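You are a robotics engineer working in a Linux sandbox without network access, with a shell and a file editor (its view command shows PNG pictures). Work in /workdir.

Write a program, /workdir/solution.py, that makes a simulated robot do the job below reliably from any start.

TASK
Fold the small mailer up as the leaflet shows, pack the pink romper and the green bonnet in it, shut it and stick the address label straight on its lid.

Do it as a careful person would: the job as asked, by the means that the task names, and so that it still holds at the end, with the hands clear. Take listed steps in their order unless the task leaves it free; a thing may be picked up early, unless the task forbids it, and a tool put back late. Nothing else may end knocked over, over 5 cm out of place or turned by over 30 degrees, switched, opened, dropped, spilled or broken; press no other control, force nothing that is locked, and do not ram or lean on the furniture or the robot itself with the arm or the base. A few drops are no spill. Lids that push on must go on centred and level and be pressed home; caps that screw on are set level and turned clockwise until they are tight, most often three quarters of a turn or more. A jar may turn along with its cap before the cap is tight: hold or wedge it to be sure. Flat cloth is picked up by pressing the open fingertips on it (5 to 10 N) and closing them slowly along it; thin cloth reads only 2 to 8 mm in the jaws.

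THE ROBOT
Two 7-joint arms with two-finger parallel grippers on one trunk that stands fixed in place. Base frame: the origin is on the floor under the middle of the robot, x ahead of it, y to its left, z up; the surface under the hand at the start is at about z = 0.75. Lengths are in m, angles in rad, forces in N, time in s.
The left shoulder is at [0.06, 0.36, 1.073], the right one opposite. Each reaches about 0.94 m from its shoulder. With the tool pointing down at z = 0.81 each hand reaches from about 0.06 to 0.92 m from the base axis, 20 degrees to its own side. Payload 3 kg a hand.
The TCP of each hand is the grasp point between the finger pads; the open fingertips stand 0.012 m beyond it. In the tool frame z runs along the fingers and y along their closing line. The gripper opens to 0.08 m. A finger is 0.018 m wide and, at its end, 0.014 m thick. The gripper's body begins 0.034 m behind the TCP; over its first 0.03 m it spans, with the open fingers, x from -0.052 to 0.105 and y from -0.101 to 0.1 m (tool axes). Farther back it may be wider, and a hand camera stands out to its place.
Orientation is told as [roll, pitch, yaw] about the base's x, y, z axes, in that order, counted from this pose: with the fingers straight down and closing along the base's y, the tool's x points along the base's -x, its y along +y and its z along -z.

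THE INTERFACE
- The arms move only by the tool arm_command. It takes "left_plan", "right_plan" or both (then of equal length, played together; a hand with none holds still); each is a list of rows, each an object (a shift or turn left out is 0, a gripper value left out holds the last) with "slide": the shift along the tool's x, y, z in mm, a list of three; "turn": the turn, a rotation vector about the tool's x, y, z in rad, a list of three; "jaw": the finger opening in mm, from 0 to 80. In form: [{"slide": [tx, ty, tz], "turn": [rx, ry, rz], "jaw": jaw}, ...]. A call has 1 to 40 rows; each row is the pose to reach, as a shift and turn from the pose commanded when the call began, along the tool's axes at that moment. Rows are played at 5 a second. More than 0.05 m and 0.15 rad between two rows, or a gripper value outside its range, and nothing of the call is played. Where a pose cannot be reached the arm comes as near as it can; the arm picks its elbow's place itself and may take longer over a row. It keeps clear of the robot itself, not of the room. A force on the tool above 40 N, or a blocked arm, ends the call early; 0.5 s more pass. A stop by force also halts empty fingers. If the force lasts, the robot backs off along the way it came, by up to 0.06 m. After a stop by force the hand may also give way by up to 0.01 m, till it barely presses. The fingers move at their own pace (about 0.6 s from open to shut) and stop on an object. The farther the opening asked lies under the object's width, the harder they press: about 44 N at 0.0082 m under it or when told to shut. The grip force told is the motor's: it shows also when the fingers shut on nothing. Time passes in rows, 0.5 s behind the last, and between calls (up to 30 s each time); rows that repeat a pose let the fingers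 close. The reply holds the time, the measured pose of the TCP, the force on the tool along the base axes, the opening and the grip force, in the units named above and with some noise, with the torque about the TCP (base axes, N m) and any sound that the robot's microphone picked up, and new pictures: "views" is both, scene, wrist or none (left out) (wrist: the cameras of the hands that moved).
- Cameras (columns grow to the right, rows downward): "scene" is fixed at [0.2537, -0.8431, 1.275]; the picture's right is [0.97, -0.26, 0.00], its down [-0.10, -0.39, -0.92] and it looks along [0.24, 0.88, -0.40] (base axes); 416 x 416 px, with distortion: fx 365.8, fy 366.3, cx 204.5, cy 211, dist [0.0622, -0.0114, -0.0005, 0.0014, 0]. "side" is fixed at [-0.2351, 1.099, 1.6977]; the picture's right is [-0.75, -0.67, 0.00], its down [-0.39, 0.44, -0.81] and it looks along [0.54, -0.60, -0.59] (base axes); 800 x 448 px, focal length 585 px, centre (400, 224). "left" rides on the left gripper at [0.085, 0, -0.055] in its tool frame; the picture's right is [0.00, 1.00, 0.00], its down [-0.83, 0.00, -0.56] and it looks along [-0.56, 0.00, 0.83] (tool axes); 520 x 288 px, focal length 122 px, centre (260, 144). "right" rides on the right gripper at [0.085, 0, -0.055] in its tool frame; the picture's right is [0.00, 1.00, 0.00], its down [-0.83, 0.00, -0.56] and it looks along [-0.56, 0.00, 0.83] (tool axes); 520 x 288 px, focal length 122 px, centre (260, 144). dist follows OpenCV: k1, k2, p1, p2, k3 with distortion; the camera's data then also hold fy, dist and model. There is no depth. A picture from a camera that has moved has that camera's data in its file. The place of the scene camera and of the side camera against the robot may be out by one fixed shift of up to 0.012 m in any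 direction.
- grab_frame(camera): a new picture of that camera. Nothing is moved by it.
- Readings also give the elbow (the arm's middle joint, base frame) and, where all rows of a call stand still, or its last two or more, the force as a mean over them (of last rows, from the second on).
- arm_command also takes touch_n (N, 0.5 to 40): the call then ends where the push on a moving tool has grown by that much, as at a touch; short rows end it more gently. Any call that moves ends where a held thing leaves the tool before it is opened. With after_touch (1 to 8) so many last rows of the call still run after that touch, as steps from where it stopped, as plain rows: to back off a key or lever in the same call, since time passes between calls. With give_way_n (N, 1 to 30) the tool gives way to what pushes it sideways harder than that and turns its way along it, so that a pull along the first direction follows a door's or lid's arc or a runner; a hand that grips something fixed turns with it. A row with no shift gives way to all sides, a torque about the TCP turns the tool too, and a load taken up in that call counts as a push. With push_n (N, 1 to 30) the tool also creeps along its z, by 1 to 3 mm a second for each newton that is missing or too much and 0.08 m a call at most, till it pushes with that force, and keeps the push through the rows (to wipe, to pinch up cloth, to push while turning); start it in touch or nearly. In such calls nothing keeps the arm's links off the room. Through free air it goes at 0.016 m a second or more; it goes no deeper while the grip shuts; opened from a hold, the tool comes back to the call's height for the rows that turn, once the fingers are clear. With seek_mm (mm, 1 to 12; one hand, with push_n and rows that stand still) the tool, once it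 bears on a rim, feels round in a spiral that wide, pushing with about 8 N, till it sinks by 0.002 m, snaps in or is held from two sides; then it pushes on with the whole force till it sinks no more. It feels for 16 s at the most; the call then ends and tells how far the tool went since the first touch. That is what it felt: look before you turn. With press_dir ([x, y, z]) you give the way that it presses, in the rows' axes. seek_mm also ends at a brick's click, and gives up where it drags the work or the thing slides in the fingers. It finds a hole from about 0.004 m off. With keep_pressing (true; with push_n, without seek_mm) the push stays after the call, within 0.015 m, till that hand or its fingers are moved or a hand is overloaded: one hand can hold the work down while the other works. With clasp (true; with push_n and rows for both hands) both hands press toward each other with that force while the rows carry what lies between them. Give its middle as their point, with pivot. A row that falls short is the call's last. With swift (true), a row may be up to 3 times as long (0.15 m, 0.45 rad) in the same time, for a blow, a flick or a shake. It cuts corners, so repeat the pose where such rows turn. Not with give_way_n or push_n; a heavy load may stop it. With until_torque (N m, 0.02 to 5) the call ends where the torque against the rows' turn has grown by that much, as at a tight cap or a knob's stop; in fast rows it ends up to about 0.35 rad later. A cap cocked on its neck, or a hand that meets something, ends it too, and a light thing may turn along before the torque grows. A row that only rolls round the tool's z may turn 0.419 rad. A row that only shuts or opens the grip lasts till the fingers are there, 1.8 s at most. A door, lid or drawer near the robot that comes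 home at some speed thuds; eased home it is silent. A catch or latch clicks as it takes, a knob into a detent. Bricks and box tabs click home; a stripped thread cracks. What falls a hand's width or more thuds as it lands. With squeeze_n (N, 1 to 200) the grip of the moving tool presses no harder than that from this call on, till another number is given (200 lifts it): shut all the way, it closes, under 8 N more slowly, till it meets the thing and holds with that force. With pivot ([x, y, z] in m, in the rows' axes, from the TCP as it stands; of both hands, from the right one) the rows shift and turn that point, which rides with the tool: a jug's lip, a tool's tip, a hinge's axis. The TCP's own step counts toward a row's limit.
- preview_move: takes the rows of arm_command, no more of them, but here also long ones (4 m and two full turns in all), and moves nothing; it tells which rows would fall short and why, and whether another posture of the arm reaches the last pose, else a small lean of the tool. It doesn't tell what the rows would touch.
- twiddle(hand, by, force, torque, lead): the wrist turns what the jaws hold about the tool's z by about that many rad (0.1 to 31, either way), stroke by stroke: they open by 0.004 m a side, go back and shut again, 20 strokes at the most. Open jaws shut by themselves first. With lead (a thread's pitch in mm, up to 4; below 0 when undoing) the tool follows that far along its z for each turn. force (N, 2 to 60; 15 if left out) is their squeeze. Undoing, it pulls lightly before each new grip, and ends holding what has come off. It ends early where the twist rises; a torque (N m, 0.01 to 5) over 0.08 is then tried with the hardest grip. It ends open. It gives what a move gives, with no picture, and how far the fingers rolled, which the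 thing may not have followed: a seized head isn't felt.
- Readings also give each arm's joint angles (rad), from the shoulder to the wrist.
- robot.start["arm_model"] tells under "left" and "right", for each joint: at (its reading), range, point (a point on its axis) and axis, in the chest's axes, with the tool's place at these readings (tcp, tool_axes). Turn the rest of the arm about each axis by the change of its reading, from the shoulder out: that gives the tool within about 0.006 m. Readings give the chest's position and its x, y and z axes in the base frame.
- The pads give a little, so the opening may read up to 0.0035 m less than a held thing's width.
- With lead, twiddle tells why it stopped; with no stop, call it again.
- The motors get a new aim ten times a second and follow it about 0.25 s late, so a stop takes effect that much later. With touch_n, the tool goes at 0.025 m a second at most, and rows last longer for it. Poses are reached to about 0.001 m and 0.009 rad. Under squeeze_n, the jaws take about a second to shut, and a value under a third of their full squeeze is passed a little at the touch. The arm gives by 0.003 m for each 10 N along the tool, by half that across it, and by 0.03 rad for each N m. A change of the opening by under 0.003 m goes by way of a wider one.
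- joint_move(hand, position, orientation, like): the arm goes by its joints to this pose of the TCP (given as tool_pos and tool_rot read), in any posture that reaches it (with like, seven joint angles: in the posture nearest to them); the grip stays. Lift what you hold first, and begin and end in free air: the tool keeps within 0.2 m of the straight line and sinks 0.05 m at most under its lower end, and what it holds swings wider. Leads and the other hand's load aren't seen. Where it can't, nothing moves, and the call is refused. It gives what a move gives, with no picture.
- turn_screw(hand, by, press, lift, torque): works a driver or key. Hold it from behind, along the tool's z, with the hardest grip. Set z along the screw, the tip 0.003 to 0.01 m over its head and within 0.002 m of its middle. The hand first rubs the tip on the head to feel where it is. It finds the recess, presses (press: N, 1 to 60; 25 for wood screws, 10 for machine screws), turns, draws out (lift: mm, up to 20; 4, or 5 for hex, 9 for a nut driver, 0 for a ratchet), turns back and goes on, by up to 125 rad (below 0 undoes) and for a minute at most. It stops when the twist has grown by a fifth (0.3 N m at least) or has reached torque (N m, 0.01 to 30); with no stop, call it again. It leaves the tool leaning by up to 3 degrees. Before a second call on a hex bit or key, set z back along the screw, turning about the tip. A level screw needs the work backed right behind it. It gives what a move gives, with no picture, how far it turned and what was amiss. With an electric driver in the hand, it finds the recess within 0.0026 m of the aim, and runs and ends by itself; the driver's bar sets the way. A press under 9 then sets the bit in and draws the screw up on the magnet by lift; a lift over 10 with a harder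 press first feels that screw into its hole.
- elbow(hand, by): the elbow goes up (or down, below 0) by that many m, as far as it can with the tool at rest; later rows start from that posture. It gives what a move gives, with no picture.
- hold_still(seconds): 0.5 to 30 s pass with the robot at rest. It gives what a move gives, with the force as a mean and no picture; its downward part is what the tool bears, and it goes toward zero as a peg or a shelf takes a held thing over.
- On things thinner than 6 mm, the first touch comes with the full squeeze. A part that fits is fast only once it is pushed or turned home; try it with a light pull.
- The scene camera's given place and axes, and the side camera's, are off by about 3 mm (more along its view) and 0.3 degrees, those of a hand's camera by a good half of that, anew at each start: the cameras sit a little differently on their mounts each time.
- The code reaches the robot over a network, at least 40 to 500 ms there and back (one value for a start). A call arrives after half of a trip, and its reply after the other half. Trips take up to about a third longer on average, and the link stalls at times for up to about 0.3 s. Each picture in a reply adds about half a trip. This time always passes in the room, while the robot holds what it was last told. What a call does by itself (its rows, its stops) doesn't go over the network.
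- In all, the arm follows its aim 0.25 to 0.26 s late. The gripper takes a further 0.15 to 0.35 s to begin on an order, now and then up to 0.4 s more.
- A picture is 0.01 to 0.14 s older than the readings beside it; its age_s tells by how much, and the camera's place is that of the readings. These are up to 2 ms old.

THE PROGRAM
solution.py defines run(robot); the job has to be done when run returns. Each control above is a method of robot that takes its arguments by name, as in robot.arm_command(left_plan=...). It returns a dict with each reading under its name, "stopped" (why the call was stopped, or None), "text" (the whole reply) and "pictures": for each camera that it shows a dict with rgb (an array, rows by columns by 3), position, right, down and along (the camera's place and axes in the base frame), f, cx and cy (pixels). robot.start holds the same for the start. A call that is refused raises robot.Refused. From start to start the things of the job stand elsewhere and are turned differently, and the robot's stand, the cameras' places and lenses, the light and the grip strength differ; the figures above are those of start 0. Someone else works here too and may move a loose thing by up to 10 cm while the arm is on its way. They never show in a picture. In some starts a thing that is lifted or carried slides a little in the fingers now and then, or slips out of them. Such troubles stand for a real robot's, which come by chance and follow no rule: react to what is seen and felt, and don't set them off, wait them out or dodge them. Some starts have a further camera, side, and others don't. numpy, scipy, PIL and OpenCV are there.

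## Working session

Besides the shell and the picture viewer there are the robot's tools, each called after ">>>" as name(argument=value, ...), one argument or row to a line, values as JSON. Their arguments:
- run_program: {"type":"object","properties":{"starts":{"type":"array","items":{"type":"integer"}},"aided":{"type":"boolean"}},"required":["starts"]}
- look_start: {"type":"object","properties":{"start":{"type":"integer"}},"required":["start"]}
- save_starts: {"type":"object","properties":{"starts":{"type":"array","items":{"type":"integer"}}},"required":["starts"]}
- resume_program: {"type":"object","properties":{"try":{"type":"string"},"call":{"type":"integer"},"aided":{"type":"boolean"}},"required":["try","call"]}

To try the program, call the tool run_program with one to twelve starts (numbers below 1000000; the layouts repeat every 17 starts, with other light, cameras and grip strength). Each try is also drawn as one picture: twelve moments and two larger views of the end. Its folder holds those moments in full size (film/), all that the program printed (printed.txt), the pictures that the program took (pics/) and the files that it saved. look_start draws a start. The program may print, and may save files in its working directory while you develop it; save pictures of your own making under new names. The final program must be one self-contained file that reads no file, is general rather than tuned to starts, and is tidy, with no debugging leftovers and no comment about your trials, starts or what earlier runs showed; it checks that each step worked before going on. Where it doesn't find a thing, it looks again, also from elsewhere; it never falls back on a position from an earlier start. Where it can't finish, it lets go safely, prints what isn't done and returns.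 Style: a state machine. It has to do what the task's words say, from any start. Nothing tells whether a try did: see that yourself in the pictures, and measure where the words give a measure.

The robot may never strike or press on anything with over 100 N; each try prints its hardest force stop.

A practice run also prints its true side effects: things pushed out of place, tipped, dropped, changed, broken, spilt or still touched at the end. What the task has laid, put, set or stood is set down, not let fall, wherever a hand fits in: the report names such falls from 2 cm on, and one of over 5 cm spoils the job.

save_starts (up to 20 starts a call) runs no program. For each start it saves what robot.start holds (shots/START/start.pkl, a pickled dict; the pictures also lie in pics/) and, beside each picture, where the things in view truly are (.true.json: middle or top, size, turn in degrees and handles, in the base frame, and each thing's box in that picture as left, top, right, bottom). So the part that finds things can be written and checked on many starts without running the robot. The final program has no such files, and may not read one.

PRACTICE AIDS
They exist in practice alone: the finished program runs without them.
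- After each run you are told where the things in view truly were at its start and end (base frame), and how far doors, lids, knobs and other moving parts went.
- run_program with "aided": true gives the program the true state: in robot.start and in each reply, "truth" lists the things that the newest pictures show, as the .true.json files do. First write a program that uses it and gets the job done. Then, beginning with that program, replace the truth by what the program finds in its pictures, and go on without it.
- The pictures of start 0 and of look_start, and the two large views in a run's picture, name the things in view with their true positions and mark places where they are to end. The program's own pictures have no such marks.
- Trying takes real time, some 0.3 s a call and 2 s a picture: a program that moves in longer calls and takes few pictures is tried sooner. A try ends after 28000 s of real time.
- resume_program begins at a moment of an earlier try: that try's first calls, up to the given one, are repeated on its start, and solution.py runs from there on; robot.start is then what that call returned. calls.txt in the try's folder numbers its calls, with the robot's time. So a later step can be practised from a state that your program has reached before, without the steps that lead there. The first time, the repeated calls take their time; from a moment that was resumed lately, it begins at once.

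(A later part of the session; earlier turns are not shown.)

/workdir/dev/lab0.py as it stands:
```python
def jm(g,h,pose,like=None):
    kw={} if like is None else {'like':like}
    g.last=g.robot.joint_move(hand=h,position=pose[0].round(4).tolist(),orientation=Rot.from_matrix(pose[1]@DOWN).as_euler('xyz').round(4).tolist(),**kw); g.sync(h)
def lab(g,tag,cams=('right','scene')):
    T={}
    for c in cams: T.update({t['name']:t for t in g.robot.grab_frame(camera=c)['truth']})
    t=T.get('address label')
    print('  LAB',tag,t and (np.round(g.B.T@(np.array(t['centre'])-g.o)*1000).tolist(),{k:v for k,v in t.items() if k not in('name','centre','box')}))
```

>>> run_program(
  starts=[1,15,5],
  aided=true,
)

```text
start 1: the program ran to its end; ended at 31 s after 25 calls; force stops 0; side effects: none; picture: runs/057_start1/film.png
truly, at the start (base frame, m): small mailer middle [0.597, -0.05, 0.751], turned -90.0 degrees; pink romper middle [0.627, 0.27, 0.758], turned -7.0 degrees; small mailer inside top [0.601, -0.05, 0.753], turned -90.0 degrees; green bonnet middle [0.606, 0.399, 0.759], turned 82.0 degrees; address label middle [0.585, -0.407, 0.825], turned -111.0 degrees; small mailer right inner wall middle [0.597, -0.257, 0.751], turned to -0.0 degrees (shut 90.0, open 0.0); small mailer right wall top middle [0.597, -0.222, 0.751], turned to -0.0 degrees (shut 90.0, open 0.0); small mailer right outer wall middle [0.597, -0.186, 0.751], turned to -0.0 degrees (shut 90.0, open 0.0); small mailer right back ear middle [0.676, -0.171, 0.751], turned to 0.0 degrees (shut 90.0, open 0.0); label feeder middle [0.625, -0.422, 0.787], turned -111.0 degrees; small mailer right lid wing middle [0.757, -0.166, 0.751], turned to 0.0 degrees (shut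 90.0, open 0.0); small mailer right front ear middle [0.518, -0.171, 0.751], turned to -0.0 degrees (shut 90.0, open 0.0); small mailer left inner wall middle [0.597, 0.157, 0.751], turned to -0.0 degrees (shut 90.0, open 0.0); small mailer back wall middle [0.678, -0.05, 0.751], turned to -0.0 degrees (shut 90.0, open 0.0); small mailer left wall top middle [0.597, 0.122, 0.751], turned to -0.0 degrees (shut 90.0, open 0.0); small mailer lid middle [0.757, -0.05, 0.751], turned to -0.0 degrees (shut 90.0, open 0.0)
truly, at the end (base frame, m): small mailer middle [0.597, -0.051, 0.752], turned -90.0 degrees; pink romper middle [0.627, 0.27, 0.758], turned -7.0 degrees; small mailer inside top [0.601, -0.051, 0.753], turned -90.0 degrees; green bonnet middle [0.606, 0.399, 0.759], turned 82.0 degrees; address label middle [0.529, -0.329, 0.752], turned 112.0 degrees; small mailer front wall middle [0.516, -0.051, 0.752], turned to 0.1 degrees (shut 90.0, open 0.0); small mailer back wall middle [0.678, -0.051, 0.752], turned to -0.0 degrees (shut 90.0, open 0.0); small mailer left front ear middle [0.517, 0.07, 0.752], turned to 0.1 degrees (shut 90.0, open 0.0); small mailer right front ear middle [0.518, -0.173, 0.752], turned to 0.0 degrees (shut 90.0, open 0.0); small mailer left outer wall middle [0.597, 0.085, 0.752], turned to 0.0 degrees (shut 90.0, open 0.0); small mailer right outer wall middle [0.597, -0.187, 0.752], turned to 0.0 degrees (shut 90.0, open 0.0); small mailer left back ear middle [0.676, 0.07, 0.752], turned to 0.0 degrees (shut 90.0, open 0.0); small mailer right back ear middle [0.677, -0.172, 0.752], turned to 0.0 degrees (shut 90.0, open 0.0); small mailer left wall top middle [0.596, 0.121, 0.752], turned to -0.0 degrees (shut 90.0,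 open 0.0); small mailer right wall top middle [0.597, -0.223, 0.752], turned to -0.0 degrees (shut 90.0, open 0.0); small mailer lid middle [0.757, -0.051, 0.752], turned to 0.0 degrees (shut 90.0, open 0.0)
truly, parts that move: small mailer right inner wall turns from 90 (shut) to 0 (open) degrees: -0 at the start, -0 to -0 on the way, -0 at the end; small mailer right wall top turns from 90 (shut) to 0 (open) degrees: -0 at the start, -0 to -0 on the way, -0 at the end; small mailer right outer wall turns from 90 (shut) to 0 (open) degrees: -0 at the start, -0 to -0 on the way, 0 at the end; small mailer right back ear turns from 90 (shut) to 0 (open) degrees: 0 at the start, 0 to 0 on the way, 0 at the end; small mailer right lid wing turns from 90 (shut) to 0 (open) degrees: 0 at the start, 0 to 0 on the way, 0 at the end; small mailer right front ear turns from 90 (shut) to 0 (open) degrees: -0 at the start, -0 to -0 on the way, 0 at the end; small mailer left inner wall turns from 90 (shut) to 0 (open) degrees: -0 at the start, -0 to -0 on the way, -0 at the end; small mailer back wall turns from 90 (shut) to 0 (open) degrees: -0 at the start, -0 to -0 on the way, -0 at the end
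home right 2.5 [-0.003, -0.08, 0.026, 2.302, 0.002, 0.92, 0.021]
at t=6 r(-27.4 0.3 72.1) F(0.6 -0.1 -0.1) w70.0 g0
closed t=9 r(-28.0 -0.3 72.3) F(0.4 -0.2 0.9) w55.1 g0 STOP row 8 (right hand): the held thing left the tool; the commanded pose is now the measured one
  LAB closed ([-1.0, -1.0, 80.0], {'size': [0.06, 0.08, 0.0], 'yaw': -111.0, 'tilt': 6, 'foot_top_z': [0.825, 0.836]})
up25 t=12 r(-28.8 0.2 96.4) F(-0.2 -0.3 0.6) w55.1 g0
  LAB up25 ([-1.0, -0.0, 95.0], {'size': [0.06, 0.08, 0.0], 'yaw': -109.0, 'tilt': 28, 'foot_top_z': [0.825, 0.866]})
up t=15 r(-30.2 1.1 130.1) F(0.9 0.2 -0.5) w55.1 g0
  LAB up ([-10.0, -2.0, 114.0], {'size': [0.06, 0.08, 0.0], 'yaw': -98.0, 'tilt': 60, 'foot_top_z': [0.825, 0.902]})
over t=21 r(-30.6 -1.0 40.8) F(0.0 -0.5 0.2) w55.1 g0
  LAB over ([-68.0, -279.0, 2.0], {'size': [0.06, 0.08, 0.0], 'yaw': 112.0, 'tilt': 0, 'foot_top_z': [0.75, 0.754]})
down t=25 r(-29.6 -0.2 3.3) F(-0.2 -0.9 0.8) w55.1 g0
  LAB down ([-68.0, -279.0, 2.0], {'size': [0.06, 0.08, 0.0], 'yaw': 112.0, 'tilt': 0, 'foot_top_z': [0.75, 0.754]})
open t=27 r(-29.6 -0.2 3.3) F(0.2 -0.4 -0.7) w74.1 g0
  LAB open ([-68.0, -279.0, 2.0], {'size': [0.06, 0.08, 0.0], 'yaw': 112.0, 'tilt': 0, 'foot_top_z': [0.75, 0.754]})
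back t=30 r(-29.8 -1.0 38.0) F(-0.1 -0.5 0.2) w74.1 g0
  LAB back ([-68.0, -279.0, 2.0], {'size': [0.06, 0.08, 0.0], 'yaw': 112.0, 'tilt': 0, 'foot_top_z': [0.75, 0.754]})

start 15: the program ran to its end; ended at 27 s after 25 calls; force stops 0; side effects: order label is still touched; picture: runs/057_start15/film.png
truly, at the start (base frame, m): small mailer middle [0.597, -0.05, 0.751], turned -90.0 degrees; pink romper middle [0.623, 0.268, 0.758], turned 0.0 degrees; small mailer inside top [0.601, -0.05, 0.753], turned -90.0 degrees; green bonnet middle [0.571, 0.374, 0.759], turned 162.0 degrees; address label middle [0.584, -0.423, 0.825], turned -94.0 degrees; small mailer right outer wall middle [0.597, -0.186, 0.751], turned to -0.0 degrees (shut 90.0, open 0.0); small mailer right wall top middle [0.597, -0.222, 0.751], turned to -0.0 degrees (shut 90.0, open 0.0); small mailer right front ear middle [0.518, -0.171, 0.751], turned to -0.0 degrees (shut 90.0, open 0.0); small mailer right inner wall middle [0.597, -0.257, 0.751], turned to -0.0 degrees (shut 90.0, open 0.0); small mailer right back ear middle [0.676, -0.171, 0.751], turned to 0.0 degrees (shut 90.0, open 0.0); small mailer left inner wall middle [0.597, 0.157, 0.751], turned to -0.0 degrees (shut 90.0, open 0.0); small mailer left wall top middle [0.597, 0.122, 0.751], turned to -0.0 degrees (shut 90.0, open 0.0); small mailer front wall middle [0.516, -0.05, 0.751], turned to 0.0 degrees (shut 90.0, open 0.0); small mailer left outer wall middle [0.597, 0.086, 0.751], turned to -0.0 degrees (shut 90.0, open 0.0); small mailer back wall middle [0.678, -0.05, 0.751], turned to -0.0 degrees (shut 90.0, open 0.0); small mailer left front ear middle [0.518, 0.071, 0.751], turned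 to -0.0 degrees (shut 90.0, open 0.0)
truly, at the end (base frame, m): small mailer middle [0.597, -0.05, 0.751], turned -90.0 degrees; pink romper middle [0.623, 0.268, 0.758], turned 0.0 degrees; small mailer inside top [0.601, -0.05, 0.753], turned -90.0 degrees; green bonnet middle [0.571, 0.374, 0.759], turned 162.0 degrees; address label middle [0.597, -0.059, 0.79], turned -91.0 degrees; small mailer front wall middle [0.516, -0.05, 0.752], turned to 0.0 degrees (shut 90.0, open 0.0); small mailer back wall middle [0.678, -0.05, 0.752], turned to 0.0 degrees (shut 90.0, open 0.0); small mailer right front ear middle [0.517, -0.171, 0.752], turned to 0.0 degrees (shut 90.0, open 0.0); small mailer left front ear middle [0.518, 0.071, 0.752], turned to 0.0 degrees (shut 90.0, open 0.0); small mailer right outer wall middle [0.597, -0.186, 0.751], turned to -0.0 degrees (shut 90.0, open 0.0); small mailer left outer wall middle [0.597, 0.086, 0.752], turned to 0.0 degrees (shut 90.0, open 0.0); small mailer right back ear middle [0.676, -0.171, 0.752], turned to 0.0 degrees (shut 90.0, open 0.0); small mailer left back ear middle [0.677, 0.071, 0.752], turned to 0.0 degrees (shut 90.0, open 0.0); small mailer right wall top middle [0.597, -0.222, 0.751], turned to 0.0 degrees (shut 90.0, open 0.0); small mailer left wall top middle [0.597, 0.122, 0.752], turned to -0.0 degrees (shut 90.0, open 0.0); small mailer lid middle [0.757, -0.05, 0.752], turned to -0.0 degrees (shut 90.0, open 0.0)
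truly, parts that move: small mailer right outer wall turns from 90 (shut) to 0 (open) degrees: -0 at the start, -0 to -0 on the way, -0 at the end; small mailer right wall top turns from 90 (shut) to 0 (open) degrees: -0 at the start, -0 to -0 on the way, 0 at the end; small mailer right front ear turns from 90 (shut) to 0 (open) degrees: -0 at the start, -0 to -0 on the way, 0 at the end; small mailer right inner wall turns from 90 (shut) to 0 (open) degrees: -0 at the start, -0 to -0 on the way, -0 at the end; small mailer right back ear turns from 90 (shut) to 0 (open) degrees: 0 at the start, 0 to 0 on the way, 0 at the end; small mailer left inner wall turns from 90 (shut) to 0 (open) degrees: -0 at the start, -0 to -0 on the way, -0 at the end; small mailer left wall top turns from 90 (shut) to 0 (open) degrees: -0 at the start, -0 to -0 on the way, -0 at the end; small mailer front wall turns from 90 (shut) to 0 (open) degrees: 0 at the start, 0 to 0 on the way, 0 at the end
home right 1.6 [0.093, -0.082, -0.073, 2.304, -0.005, 0.92, 0.024]
at t=5 r(-28.9 -0.0 69.4) F(0.1 0.5 0.0) w70.0 g0
closed t=8 r(-28.8 -0.3 70.7) F(-0.6 -0.0 2.8) w51.3 g6
  LAB closed ([-1.0, -1.0, 86.0], {'size': [0.06, 0.08, 0.0], 'yaw': -94.0, 'tilt': 30, 'foot_top_z': [0.825, 0.848]})
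up25 t=11 r(-29.6 -0.5 95.3) F(-1.1 -0.5 0.7) w50.0 g2
  LAB up25 ([-1.0, 1.0, 101.0], {'size': [0.06, 0.08, 0.0], 'yaw': -94.0, 'tilt': 37, 'foot_top_z': [0.831, 0.871]})
up t=12 r(-29.9 -0.5 99.1) F(0.0 -0.5 0.3) w50.0 g2 STOP row 2 (right hand): the held thing left the tool; the commanded pose is now the measured one
  LAB up ([-2.0, 1.0, 105.0], {'size': [0.06, 0.08, 0.0], 'yaw': -94.0, 'tilt': 36, 'foot_top_z': [0.836, 0.875]})
over t=18 r(-27.4 1.8 39.2) F(-0.3 0.4 -0.6) w49.9 g2
  LAB over ([1.0, 2.0, 47.0], {'size': [0.06, 0.08, 0.0], 'yaw': -90.0, 'tilt': 35, 'foot_top_z': [0.777, 0.816]})
down t=21 r(-29.7 -0.0 3.5) F(-0.1 -0.8 0.7) w50.0 g3
  LAB down ([-1.0, -1.0, 18.0], {'size': [0.06, 0.08, 0.0], 'yaw': -90.0, 'tilt': 34, 'foot_top_z': [0.753, 0.783]})
open t=24 r(-29.7 -0.0 3.5) F(0.8 -0.3 -0.4) w73.7 g0
  LAB open ([-1.0, -9.0, 7.0], {'size': [0.06, 0.08, 0.0], 'yaw': -91.0, 'tilt': 6, 'foot_top_z': [0.753, 0.76]})
back t=27 r(-29.1 -0.5 38.6) F(-0.4 -0.8 0.0) w73.7 g0
  LAB back ([0.0, -9.0, 40.0], {'size': [0.06, 0.08, 0.0], 'yaw': -91.0, 'tilt': 9, 'foot_top_z': [0.783, 0.797]})

start 5: the program ran to its end; ended at 30 s after 25 calls; force stops 0; side effects: order label is still touched; picture: runs/057_start5/film.png
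truly, at the start (base frame, m): small mailer middle [0.547, -0.1, 0.751], turned -90.0 degrees; pink romper middle [0.591, 0.241, 0.758], turned 6.0 degrees; small mailer inside top [0.551, -0.1, 0.753], turned -90.0 degrees; green bonnet middle [0.513, 0.367, 0.759], turned -85.0 degrees; address label middle [0.547, -0.46, 0.825], turned -90.0 degrees; small mailer right inner wall middle [0.547, -0.307, 0.751], turned to -0.0 degrees (shut 90.0, open 0.0); small mailer right wall top middle [0.547, -0.272, 0.751], turned to -0.0 degrees (shut 90.0, open 0.0); small mailer right back ear middle [0.626, -0.221, 0.751], turned to 0.0 degrees (shut 90.0, open 0.0); small mailer right outer wall middle [0.547, -0.236, 0.751], turned to -0.0 degrees (shut 90.0, open 0.0); label feeder middle [0.59, -0.46, 0.787], turned -90.0 degrees; small mailer right lid wing middle [0.707, -0.216, 0.751], turned to 0.0 degrees (shut 90.0, open 0.0); small mailer right front ear middle [0.467, -0.221, 0.751], turned to -0.0 degrees (shut 90.0, open 0.0); small mailer left inner wall middle [0.547, 0.107, 0.751], turned to -0.0 degrees (shut 90.0, open 0.0); bagged navy top middle [0.817, 0.327, 0.782], turned -88.0 degrees; small mailer left wall top middle [0.547, 0.072, 0.751], turned to -0.0 degrees (shut 90.0, open 0.0); small mailer left back ear middle [0.626, 0.021, 0.751], turned to 0.0 degrees (shut 90.0, open 0.0)
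truly, at the end (base frame, m): small mailer middle [0.547, -0.1, 0.751], turned -90.0 degrees; pink romper middle [0.591, 0.241, 0.758], turned 6.0 degrees; small mailer inside top [0.551, -0.1, 0.753], turned -90.0 degrees; green bonnet middle [0.513, 0.367, 0.759], turned -85.0 degrees; address label middle [0.547, -0.107, 0.79], turned -90.0 degrees; small mailer front wall middle [0.466, -0.1, 0.751], turned to 0.0 degrees (shut 90.0, open 0.0); small mailer back wall middle [0.628, -0.1, 0.751], turned to -0.0 degrees (shut 90.0, open 0.0); small mailer right front ear middle [0.467, -0.221, 0.751], turned to -0.0 degrees (shut 90.0, open 0.0); small mailer left front ear middle [0.468, 0.021, 0.751], turned to -0.0 degrees (shut 90.0, open 0.0); small mailer right outer wall middle [0.547, -0.236, 0.751], turned to -0.0 degrees (shut 90.0, open 0.0); small mailer left outer wall middle [0.547, 0.036, 0.751], turned to -0.0 degrees (shut 90.0, open 0.0); small mailer right back ear middle [0.626, -0.221, 0.751], turned to -0.0 degrees (shut 90.0, open 0.0); small mailer left back ear middle [0.626, 0.021, 0.751], turned to 0.0 degrees (shut 90.0, open 0.0); small mailer right wall top middle [0.547, -0.272, 0.751], turned to 0.0 degrees (shut 90.0, open 0.0); small mailer left wall top middle [0.547, 0.072, 0.751], turned to 0.0 degrees (shut 90.0, open 0.0); small mailer lid middle [0.707, -0.1, 0.751], turned to 0.0 degrees (shut 90.0, open 0.0)
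truly, parts that move: small mailer right inner wall turns from 90 (shut) to 0 (open) degrees: -0 at the start, -0 to -0 on the way, -0 at the end; small mailer right wall top turns from 90 (shut) to 0 (open) degrees: -0 at the start, -0 to -0 on the way, 0 at the end; small mailer right back ear turns from 90 (shut) to 0 (open) degrees: 0 at the start, 0 to 0 on the way, -0 at the end; small mailer right outer wall turns from 90 (shut) to 0 (open) degrees: -0 at the start, -0 to -0 on the way, -0 at the end; small mailer right lid wing turns from 90 (shut) to 0 (open) degrees: 0 at the start, 0 to 0 on the way, 0 at the end; small mailer right front ear turns from 90 (shut) to 0 (open) degrees: -0 at the start, -0 to -0 on the way, -0 at the end; small mailer left inner wall turns from 90 (shut) to 0 (open) degrees: -0 at the start, -0 to -0 on the way, -0 at the end; small mailer left wall top turns from 90 (shut) to 0 (open) degrees: -0 at the start, -0 to -0 on the way, 0 at the end
home right 1.5 [0.044, -0.08, -0.024, 2.304, -0.002, 0.916, 0.021]
at t=5 r(-29.6 0.1 67.6) F(0.3 -0.5 0.2) w70.3 g0
closed t=8 r(-29.7 0.1 67.6) F(0.1 -0.6 -0.3) w59.3 g38
  LAB closed ([0.0, 0.0, 75.0], {'size': [0.06, 0.08, 0.0], 'yaw': -90.0, 'tilt': 0, 'foot_top_z': [0.824, 0.826]})
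up25 t=10 r(-30.1 -0.2 91.5) F(1.0 -0.5 0.0) w53.6 g4
  LAB up25 ([0.0, 0.0, 94.0], {'size': [0.06, 0.08, 0.0], 'yaw': -90.0, 'tilt': 6, 'foot_top_z': [0.841, 0.847]})
up t=13 r(-30.3 0.6 130.6) F(-0.8 -0.6 0.2) w53.6 g3
  LAB up ([-1.0, 1.0, 133.0], {'size': [0.06, 0.08, 0.0], 'yaw': -90.0, 'tilt': 6, 'foot_top_z': [0.88, 0.887]})
over t=19 r(-31.0 1.4 40.0) F(-0.2 -0.5 -0.4) w53.6 g4
  LAB over ([-1.0, 1.0, 43.0], {'size': [0.06, 0.08, 0.0], 'yaw': -90.0, 'tilt': 6, 'foot_top_z': [0.789, 0.796]})
down t=23 r(-31.4 0.7 3.9) F(-0.2 -0.3 0.2) w53.6 g4
  LAB down ([-2.0, 1.0, 7.0], {'size': [0.06, 0.08, 0.0], 'yaw': -90.0, 'tilt': 6, 'foot_top_z': [0.753, 0.76]})
open t=27 r(-31.3 0.7 3.9) F(-0.4 0.2 0.1) w73.2 g0
  LAB open ([-2.0, -6.0, 7.0], {'size': [0.06, 0.08, 0.0], 'yaw': -90.0, 'tilt': 6, 'foot_top_z': [0.753, 0.761]})
back t=30 r(-30.1 -0.3 39.4) F(-0.1 0.6 0.3) w73.2 g0
  LAB back ([0.0, -7.0, 41.0], {'size': [0.06, 0.08, 0.0], 'yaw': -90.0, 'tilt': 9, 'foot_top_z': [0.784, 0.797]})
```

```bash
cd /workdir && ls && wc -l dev/base.py dev/steps.py dev/steps2.py dev/lab0.py dev/model.py && cat dev/base.py
```

```text
clear.py
dev
ik.py
mont.py
pics
runs
shots
solution.py
start0
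t1.py
t10.py
t11.py
t12.py
t13.py
t14.py
t2.py
t3.py
t4.py
t5.py
t6.py
t7.py
t8.py
t9.py
v
vis.py
  163 dev/base.py
  167 dev/steps.py
   81 dev/steps2.py
    8 dev/lab0.py
   44 dev/model.py
  463 total
import math
import numpy as np
import cv2
from scipy.spatial.transform import Rotation as Rot, Slerp

DOWN = np.diag([-1.0, 1.0, -1.0])

def rot(axis, deg):
    a = np.asarray({'x': (1, 0, 0), 'y': (0, 1, 0), 'z': (0, 0, 1)}[axis] if isinstance(axis, str) else axis, float)
    return Rot.from_rotvec(a / np.linalg.norm(a) * math.radians(deg)).as_matrix()

class Rig:
    def __init__(self, robot):
        self.robot = robot
        self.last = robot.start
        self.cmd = {}
        self.jaw = {}
        for h in ('left', 'right'):
            self.sync(h)
            self.jaw[h] = min(80.0, self.last[h + '_width'] * 1000)
    def pose(self, h):
        return np.array(self.last[h + '_tool_pos']), Rot.from_euler('xyz', self.last[h + '_tool_rot']).as_matrix() @ DOWN
    def sync(self, h):
        self.cmd[h] = self.pose(h)
    def path(self, h, pts, step=0.045, turn=0.14):
        """pts: list of (p,R,jaw) -> dense list"""
        p0, R0 = self.cmd[h]; j0 = self.jaw[h]
        out = []
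        for w in pts:
            p, R, j = (list(w) + [None, None])[:3]
            p = p0 if p is None else np.asarray(p, float)
            R = R0 if R is None else R
            j = j0 if j is None else j
            rv = Rot.from_matrix(R0.T @ R).as_rotvec()
            n = max(1, math.ceil(np.linalg.norm(p - p0) / step - 1e-6), math.ceil(np.linalg.norm(rv) / turn - 1e-6))
            for k in range(1, n + 1):
                out.append((p0 + (p - p0) * k / n, R0 @ Rot.from_rotvec(rv * k / n).as_matrix(), j))
            p0, R0, j0 = p, R, j
        return out
    def play(self, paths, views=None, **kw):
        n = max(len(p) for p in paths.values())
        paths = {h: p + [p[-1]] * (n - len(p)) for h, p in paths.items()}
        for a in range(0, n, 40):
            args = dict(kw)
            for h, p in paths.items():
                p0, R0 = self.cmd[h]
                args[h + '_plan'] = [{'slide': (R0.T @ (q - p0) * 1000).round(3).tolist(),
                                      'turn': Rot.from_matrix(R0.T @ R).as_rotvec().round(5).tolist(), 'jaw': float(j)} for q, R, j in p[a:a + 40]]
            if views and a + 40 >= n: args['views'] = views
            self.last = self.robot.arm_command(**args)
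            for h, p in paths.items():
                q, R, j = p[a:a + 40][-1]
                self.cmd[h] = (q, R); self.jaw[h] = j
                short = h + ' hand out of reach' in self.last['text']
                if short: print('SHORT', [l for l in self.last['text'].split('\n') if 'reach' in l])
                if short or 'push_n' in kw or 'give_way_n' in kw: self.sync(h)
            if self.last['stopped']:
                for h in self.cmd: self.sync(h)
            if self.last['stopped'] or 'out of reach' in self.last['text']: break
        return self.last
    def go(self, h, pts, step=0.045, turn=0.14, **kw):
        return self.play({h: self.path(h, pts, step, turn)}, **kw)
    def both(self, lp, rp, step=0.045, turn=0.14, **kw):
        return self.play({'left': self.path('left', lp, step, turn), 'right': self.path('right', rp, step, turn)}, **kw)

def tool(yaw=0.0, pitch=0.0, roll=0.0):
    return rot('z', yaw) @ rot('y', pitch) @ rot('x', roll) @ DOWN

class Dev(Rig):
    """development helpers (aided)"""
    def truth(self):
        return {t['name'].replace('small mailer ', ''): t for t in self.last.get('truth', [])}
    def frame(self, o=None, yaw=None):
        T = self.truth()
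        if o is None:
            o = T['small mailer']['centre']; yaw = T['small mailer']['yaw'] + 90
        self.o = np.array([o[0], o[1], 0.75]); self.B = rot('z', yaw)
    def P(self, x, y, z): return self.o + self.B @ np.array([x, y, z]) / 1000
    def tip(self, xyz, R, jaw=None, off=(0, 0, 12)):
        R = self.B @ R
        return (self.P(*xyz) - R @ np.array(off) / 1000, R, jaw)
    def where(self, h, off=(0, 0, 12)):
        p, R = self.pose(h)
        return self.B.T @ (p + R @ np.array(off) / 1000 - self.o) * 1000
    def say(self, tag, hs='lr'):
        hs = [h for h in ('left', 'right') if h[0] in hs]
        open('log.txt', 'a').write('## %s\n%s\n' % (tag, self.last['text']))
        s = '%s t=%.0f' % (tag, self.last['t'])
        for h in hs:
            s += ' %s(%.1f %.1f %.1f) F(%.1f %.1f %.1f) w%.1f g%.0f' % (h[0], *self.where(h), *(self.B.T @ self.last[h + '_wrist_force']), self.last[h + '_width'] * 1000, self.last[h + '_finger_force'])
        if self.last['stopped']: s += ' STOP ' + str(self.last['stopped'])[11:130]
        for l in self.last['text'].split('\n'):
            if 'sound' in l or 'click' in l or 'heard' in l: s += ' | ' + l
        print(s)
    def look(self, tag='', cams=('side',)):
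        T = {}
        keep = self.last
        for c in cams:
            self.last = self.robot.grab_frame(camera=c); T.update(self.truth())
        self.last = keep
        ab = lambda n: ''.join(w[0] for w in n.split())
        s = ' '.join('%s=%.0f' % (ab(n), t['now']) for n, t in sorted(T.items()) if 'now' in t and n != 'front flap' and abs(t['now']) > 0.6)
        if 'small mailer' in T:
            m = T['small mailer']; s += ' box%s yaw%.0f tilt%d' % (np.round(self.B.T @ (np.array(m['centre']) - self.o) * 1000).tolist(), m['yaw'] + 90, m['tilt'])
        print('  LOOK', tag, s)
        return T

TRUE_NAME = {'small mailer': 'floor', 'front wall': 'front', 'back wall': 'back', 'lid': 'lid', 'tuck flap': 'tuck'}
for _s in ('left', 'right'):
    for _a, _b in (('front ear', 'front ear'), ('back ear', 'back ear'), ('lid wing', 'wing'), ('outer wall', 'outer'), ('wall top', 'top'), ('inner wall', 'inner')):
        TRUE_NAME[_s + ' ' + _a] = _s + ' ' + _b

def refit(g, T):
    """box pose from the true hinge pivots that ride on the floor"""
    ref = {'small mailer': (0, 0), 'front wall': (-48.5, 0), 'back wall': (48.5, 0), 'left outer wall': (0, 103.3), 'right outer wall': (0, -103.3)}
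    for s, k in (('left', 1), ('right', -1)):
        if abs(T.get(s + ' outer wall', {'now': 9})['now']) < 3: ref[s + ' wall top'] = (0, 168.3 * k); ref[s + ' inner wall'] = (0, 175.3 * k)
    A = np.array([ref[n] for n in ref if n in T], float); W = np.array([T[n].get('pivot', T[n]['centre'])[:2] for n in ref if n in T]) * 1000
    if len(A) == 0: print('refit: nothing seen'); return
    a, w = A - A.mean(0), W - W.mean(0)
    yaw = math.degrees(math.atan2((a[:, 0] * w[:, 1] - a[:, 1] * w[:, 0]).sum(), (a * w).sum())) if len(A) > 2 else T['small mailer']['yaw'] + 90
    g.frame((W.mean(0) - rot('z', yaw)[:2, :2] @ A.mean(0)) / 1000, yaw)
    print('  frame %.4f %.4f %.1f n=%d' % (g.o[0], g.o[1], yaw, len(A)))
STILL = [(None,)]

def moment(g, h, point, axis):
    """torque on the tool about a line of the box frame"""
    p, _ = g.pose(h)
    return float((np.array(g.last[h + '_wrist_torque']) + np.cross(p - g.P(*point), g.last[h + '_wrist_force'])) @ (g.B @ np.array(axis, float)))

sd = lambda a: math.sin(math.radians(a))
cd = lambda a: math.cos(math.radians(a))
HAND = {1: 'left', -1: 'right'}
class Halt(Exception): pass
def aim(s, yaw=0, lean=0, tilt=0):
    """lean: hand's top toward the robot; tilt: hand's top toward its own side"""
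    return rot('x', -s * tilt) @ rot('y', -lean) @ rot('z', s * yaw) @ DOWN
def at(g, s, xyz, R, jaw=None, off=(0, 0, 12)):
    return g.tip((xyz[0], s * xyz[1], xyz[2]), R, jaw, (off[0], s * off[1], off[2]))
def mv(g, s, pts, tag=None, must=True, **kw):
    g.go(HAND[s], pts, **kw)
    bad = must and (g.last['stopped'] or 'out of reach' in g.last['text'])
    if tag or bad: g.say(tag or 'BAD', HAND[s][0])
    if bad: raise Halt
def mv2(g, pts, tag=None, must=True, **kw):
    g.both(pts[1], pts[-1], **kw)
    bad = must and (g.last['stopped'] or 'out of reach' in g.last['text'])
    if tag or bad: g.say(tag or 'BAD')
    if bad: raise Halt
def press(g, s, n=20):
    R = g.cmd[HAND[s]][1]
    mv(g, s, STILL * 5, 'pin', push_n=n, keep_pressing=True, press_dir=(R.T @ [0, 0, -1]).round(4).tolist())
def unpin(g, s):
    mv(g, s, [rel(g, s, (0, 0, 16))] + STILL * 2); p = g.cmd[HAND[s]][0]; g.sync(HAND[s]); print('unpin off', np.round((g.cmd[HAND[s]][0] - p) * 1000, 1))
def rel(g, s, d, jaw=None):
    p, R = g.cmd[HAND[s]]
    return (p + g.B @ np.array([d[0], s * d[1], d[2]]) / 1000, R, jaw)
def script(robot, o, yaw, *steps):
    g = Dev(robot); g.frame(o, yaw)
    try:
        for f in steps: f(g)
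    except Halt: print('halted'); g.look('', ('side', 'left', 'right'))
    print('FRAME', g.o[:2].round(4), round(math.degrees(math.atan2(g.B[1, 0], g.B[0, 0])), 2))
```

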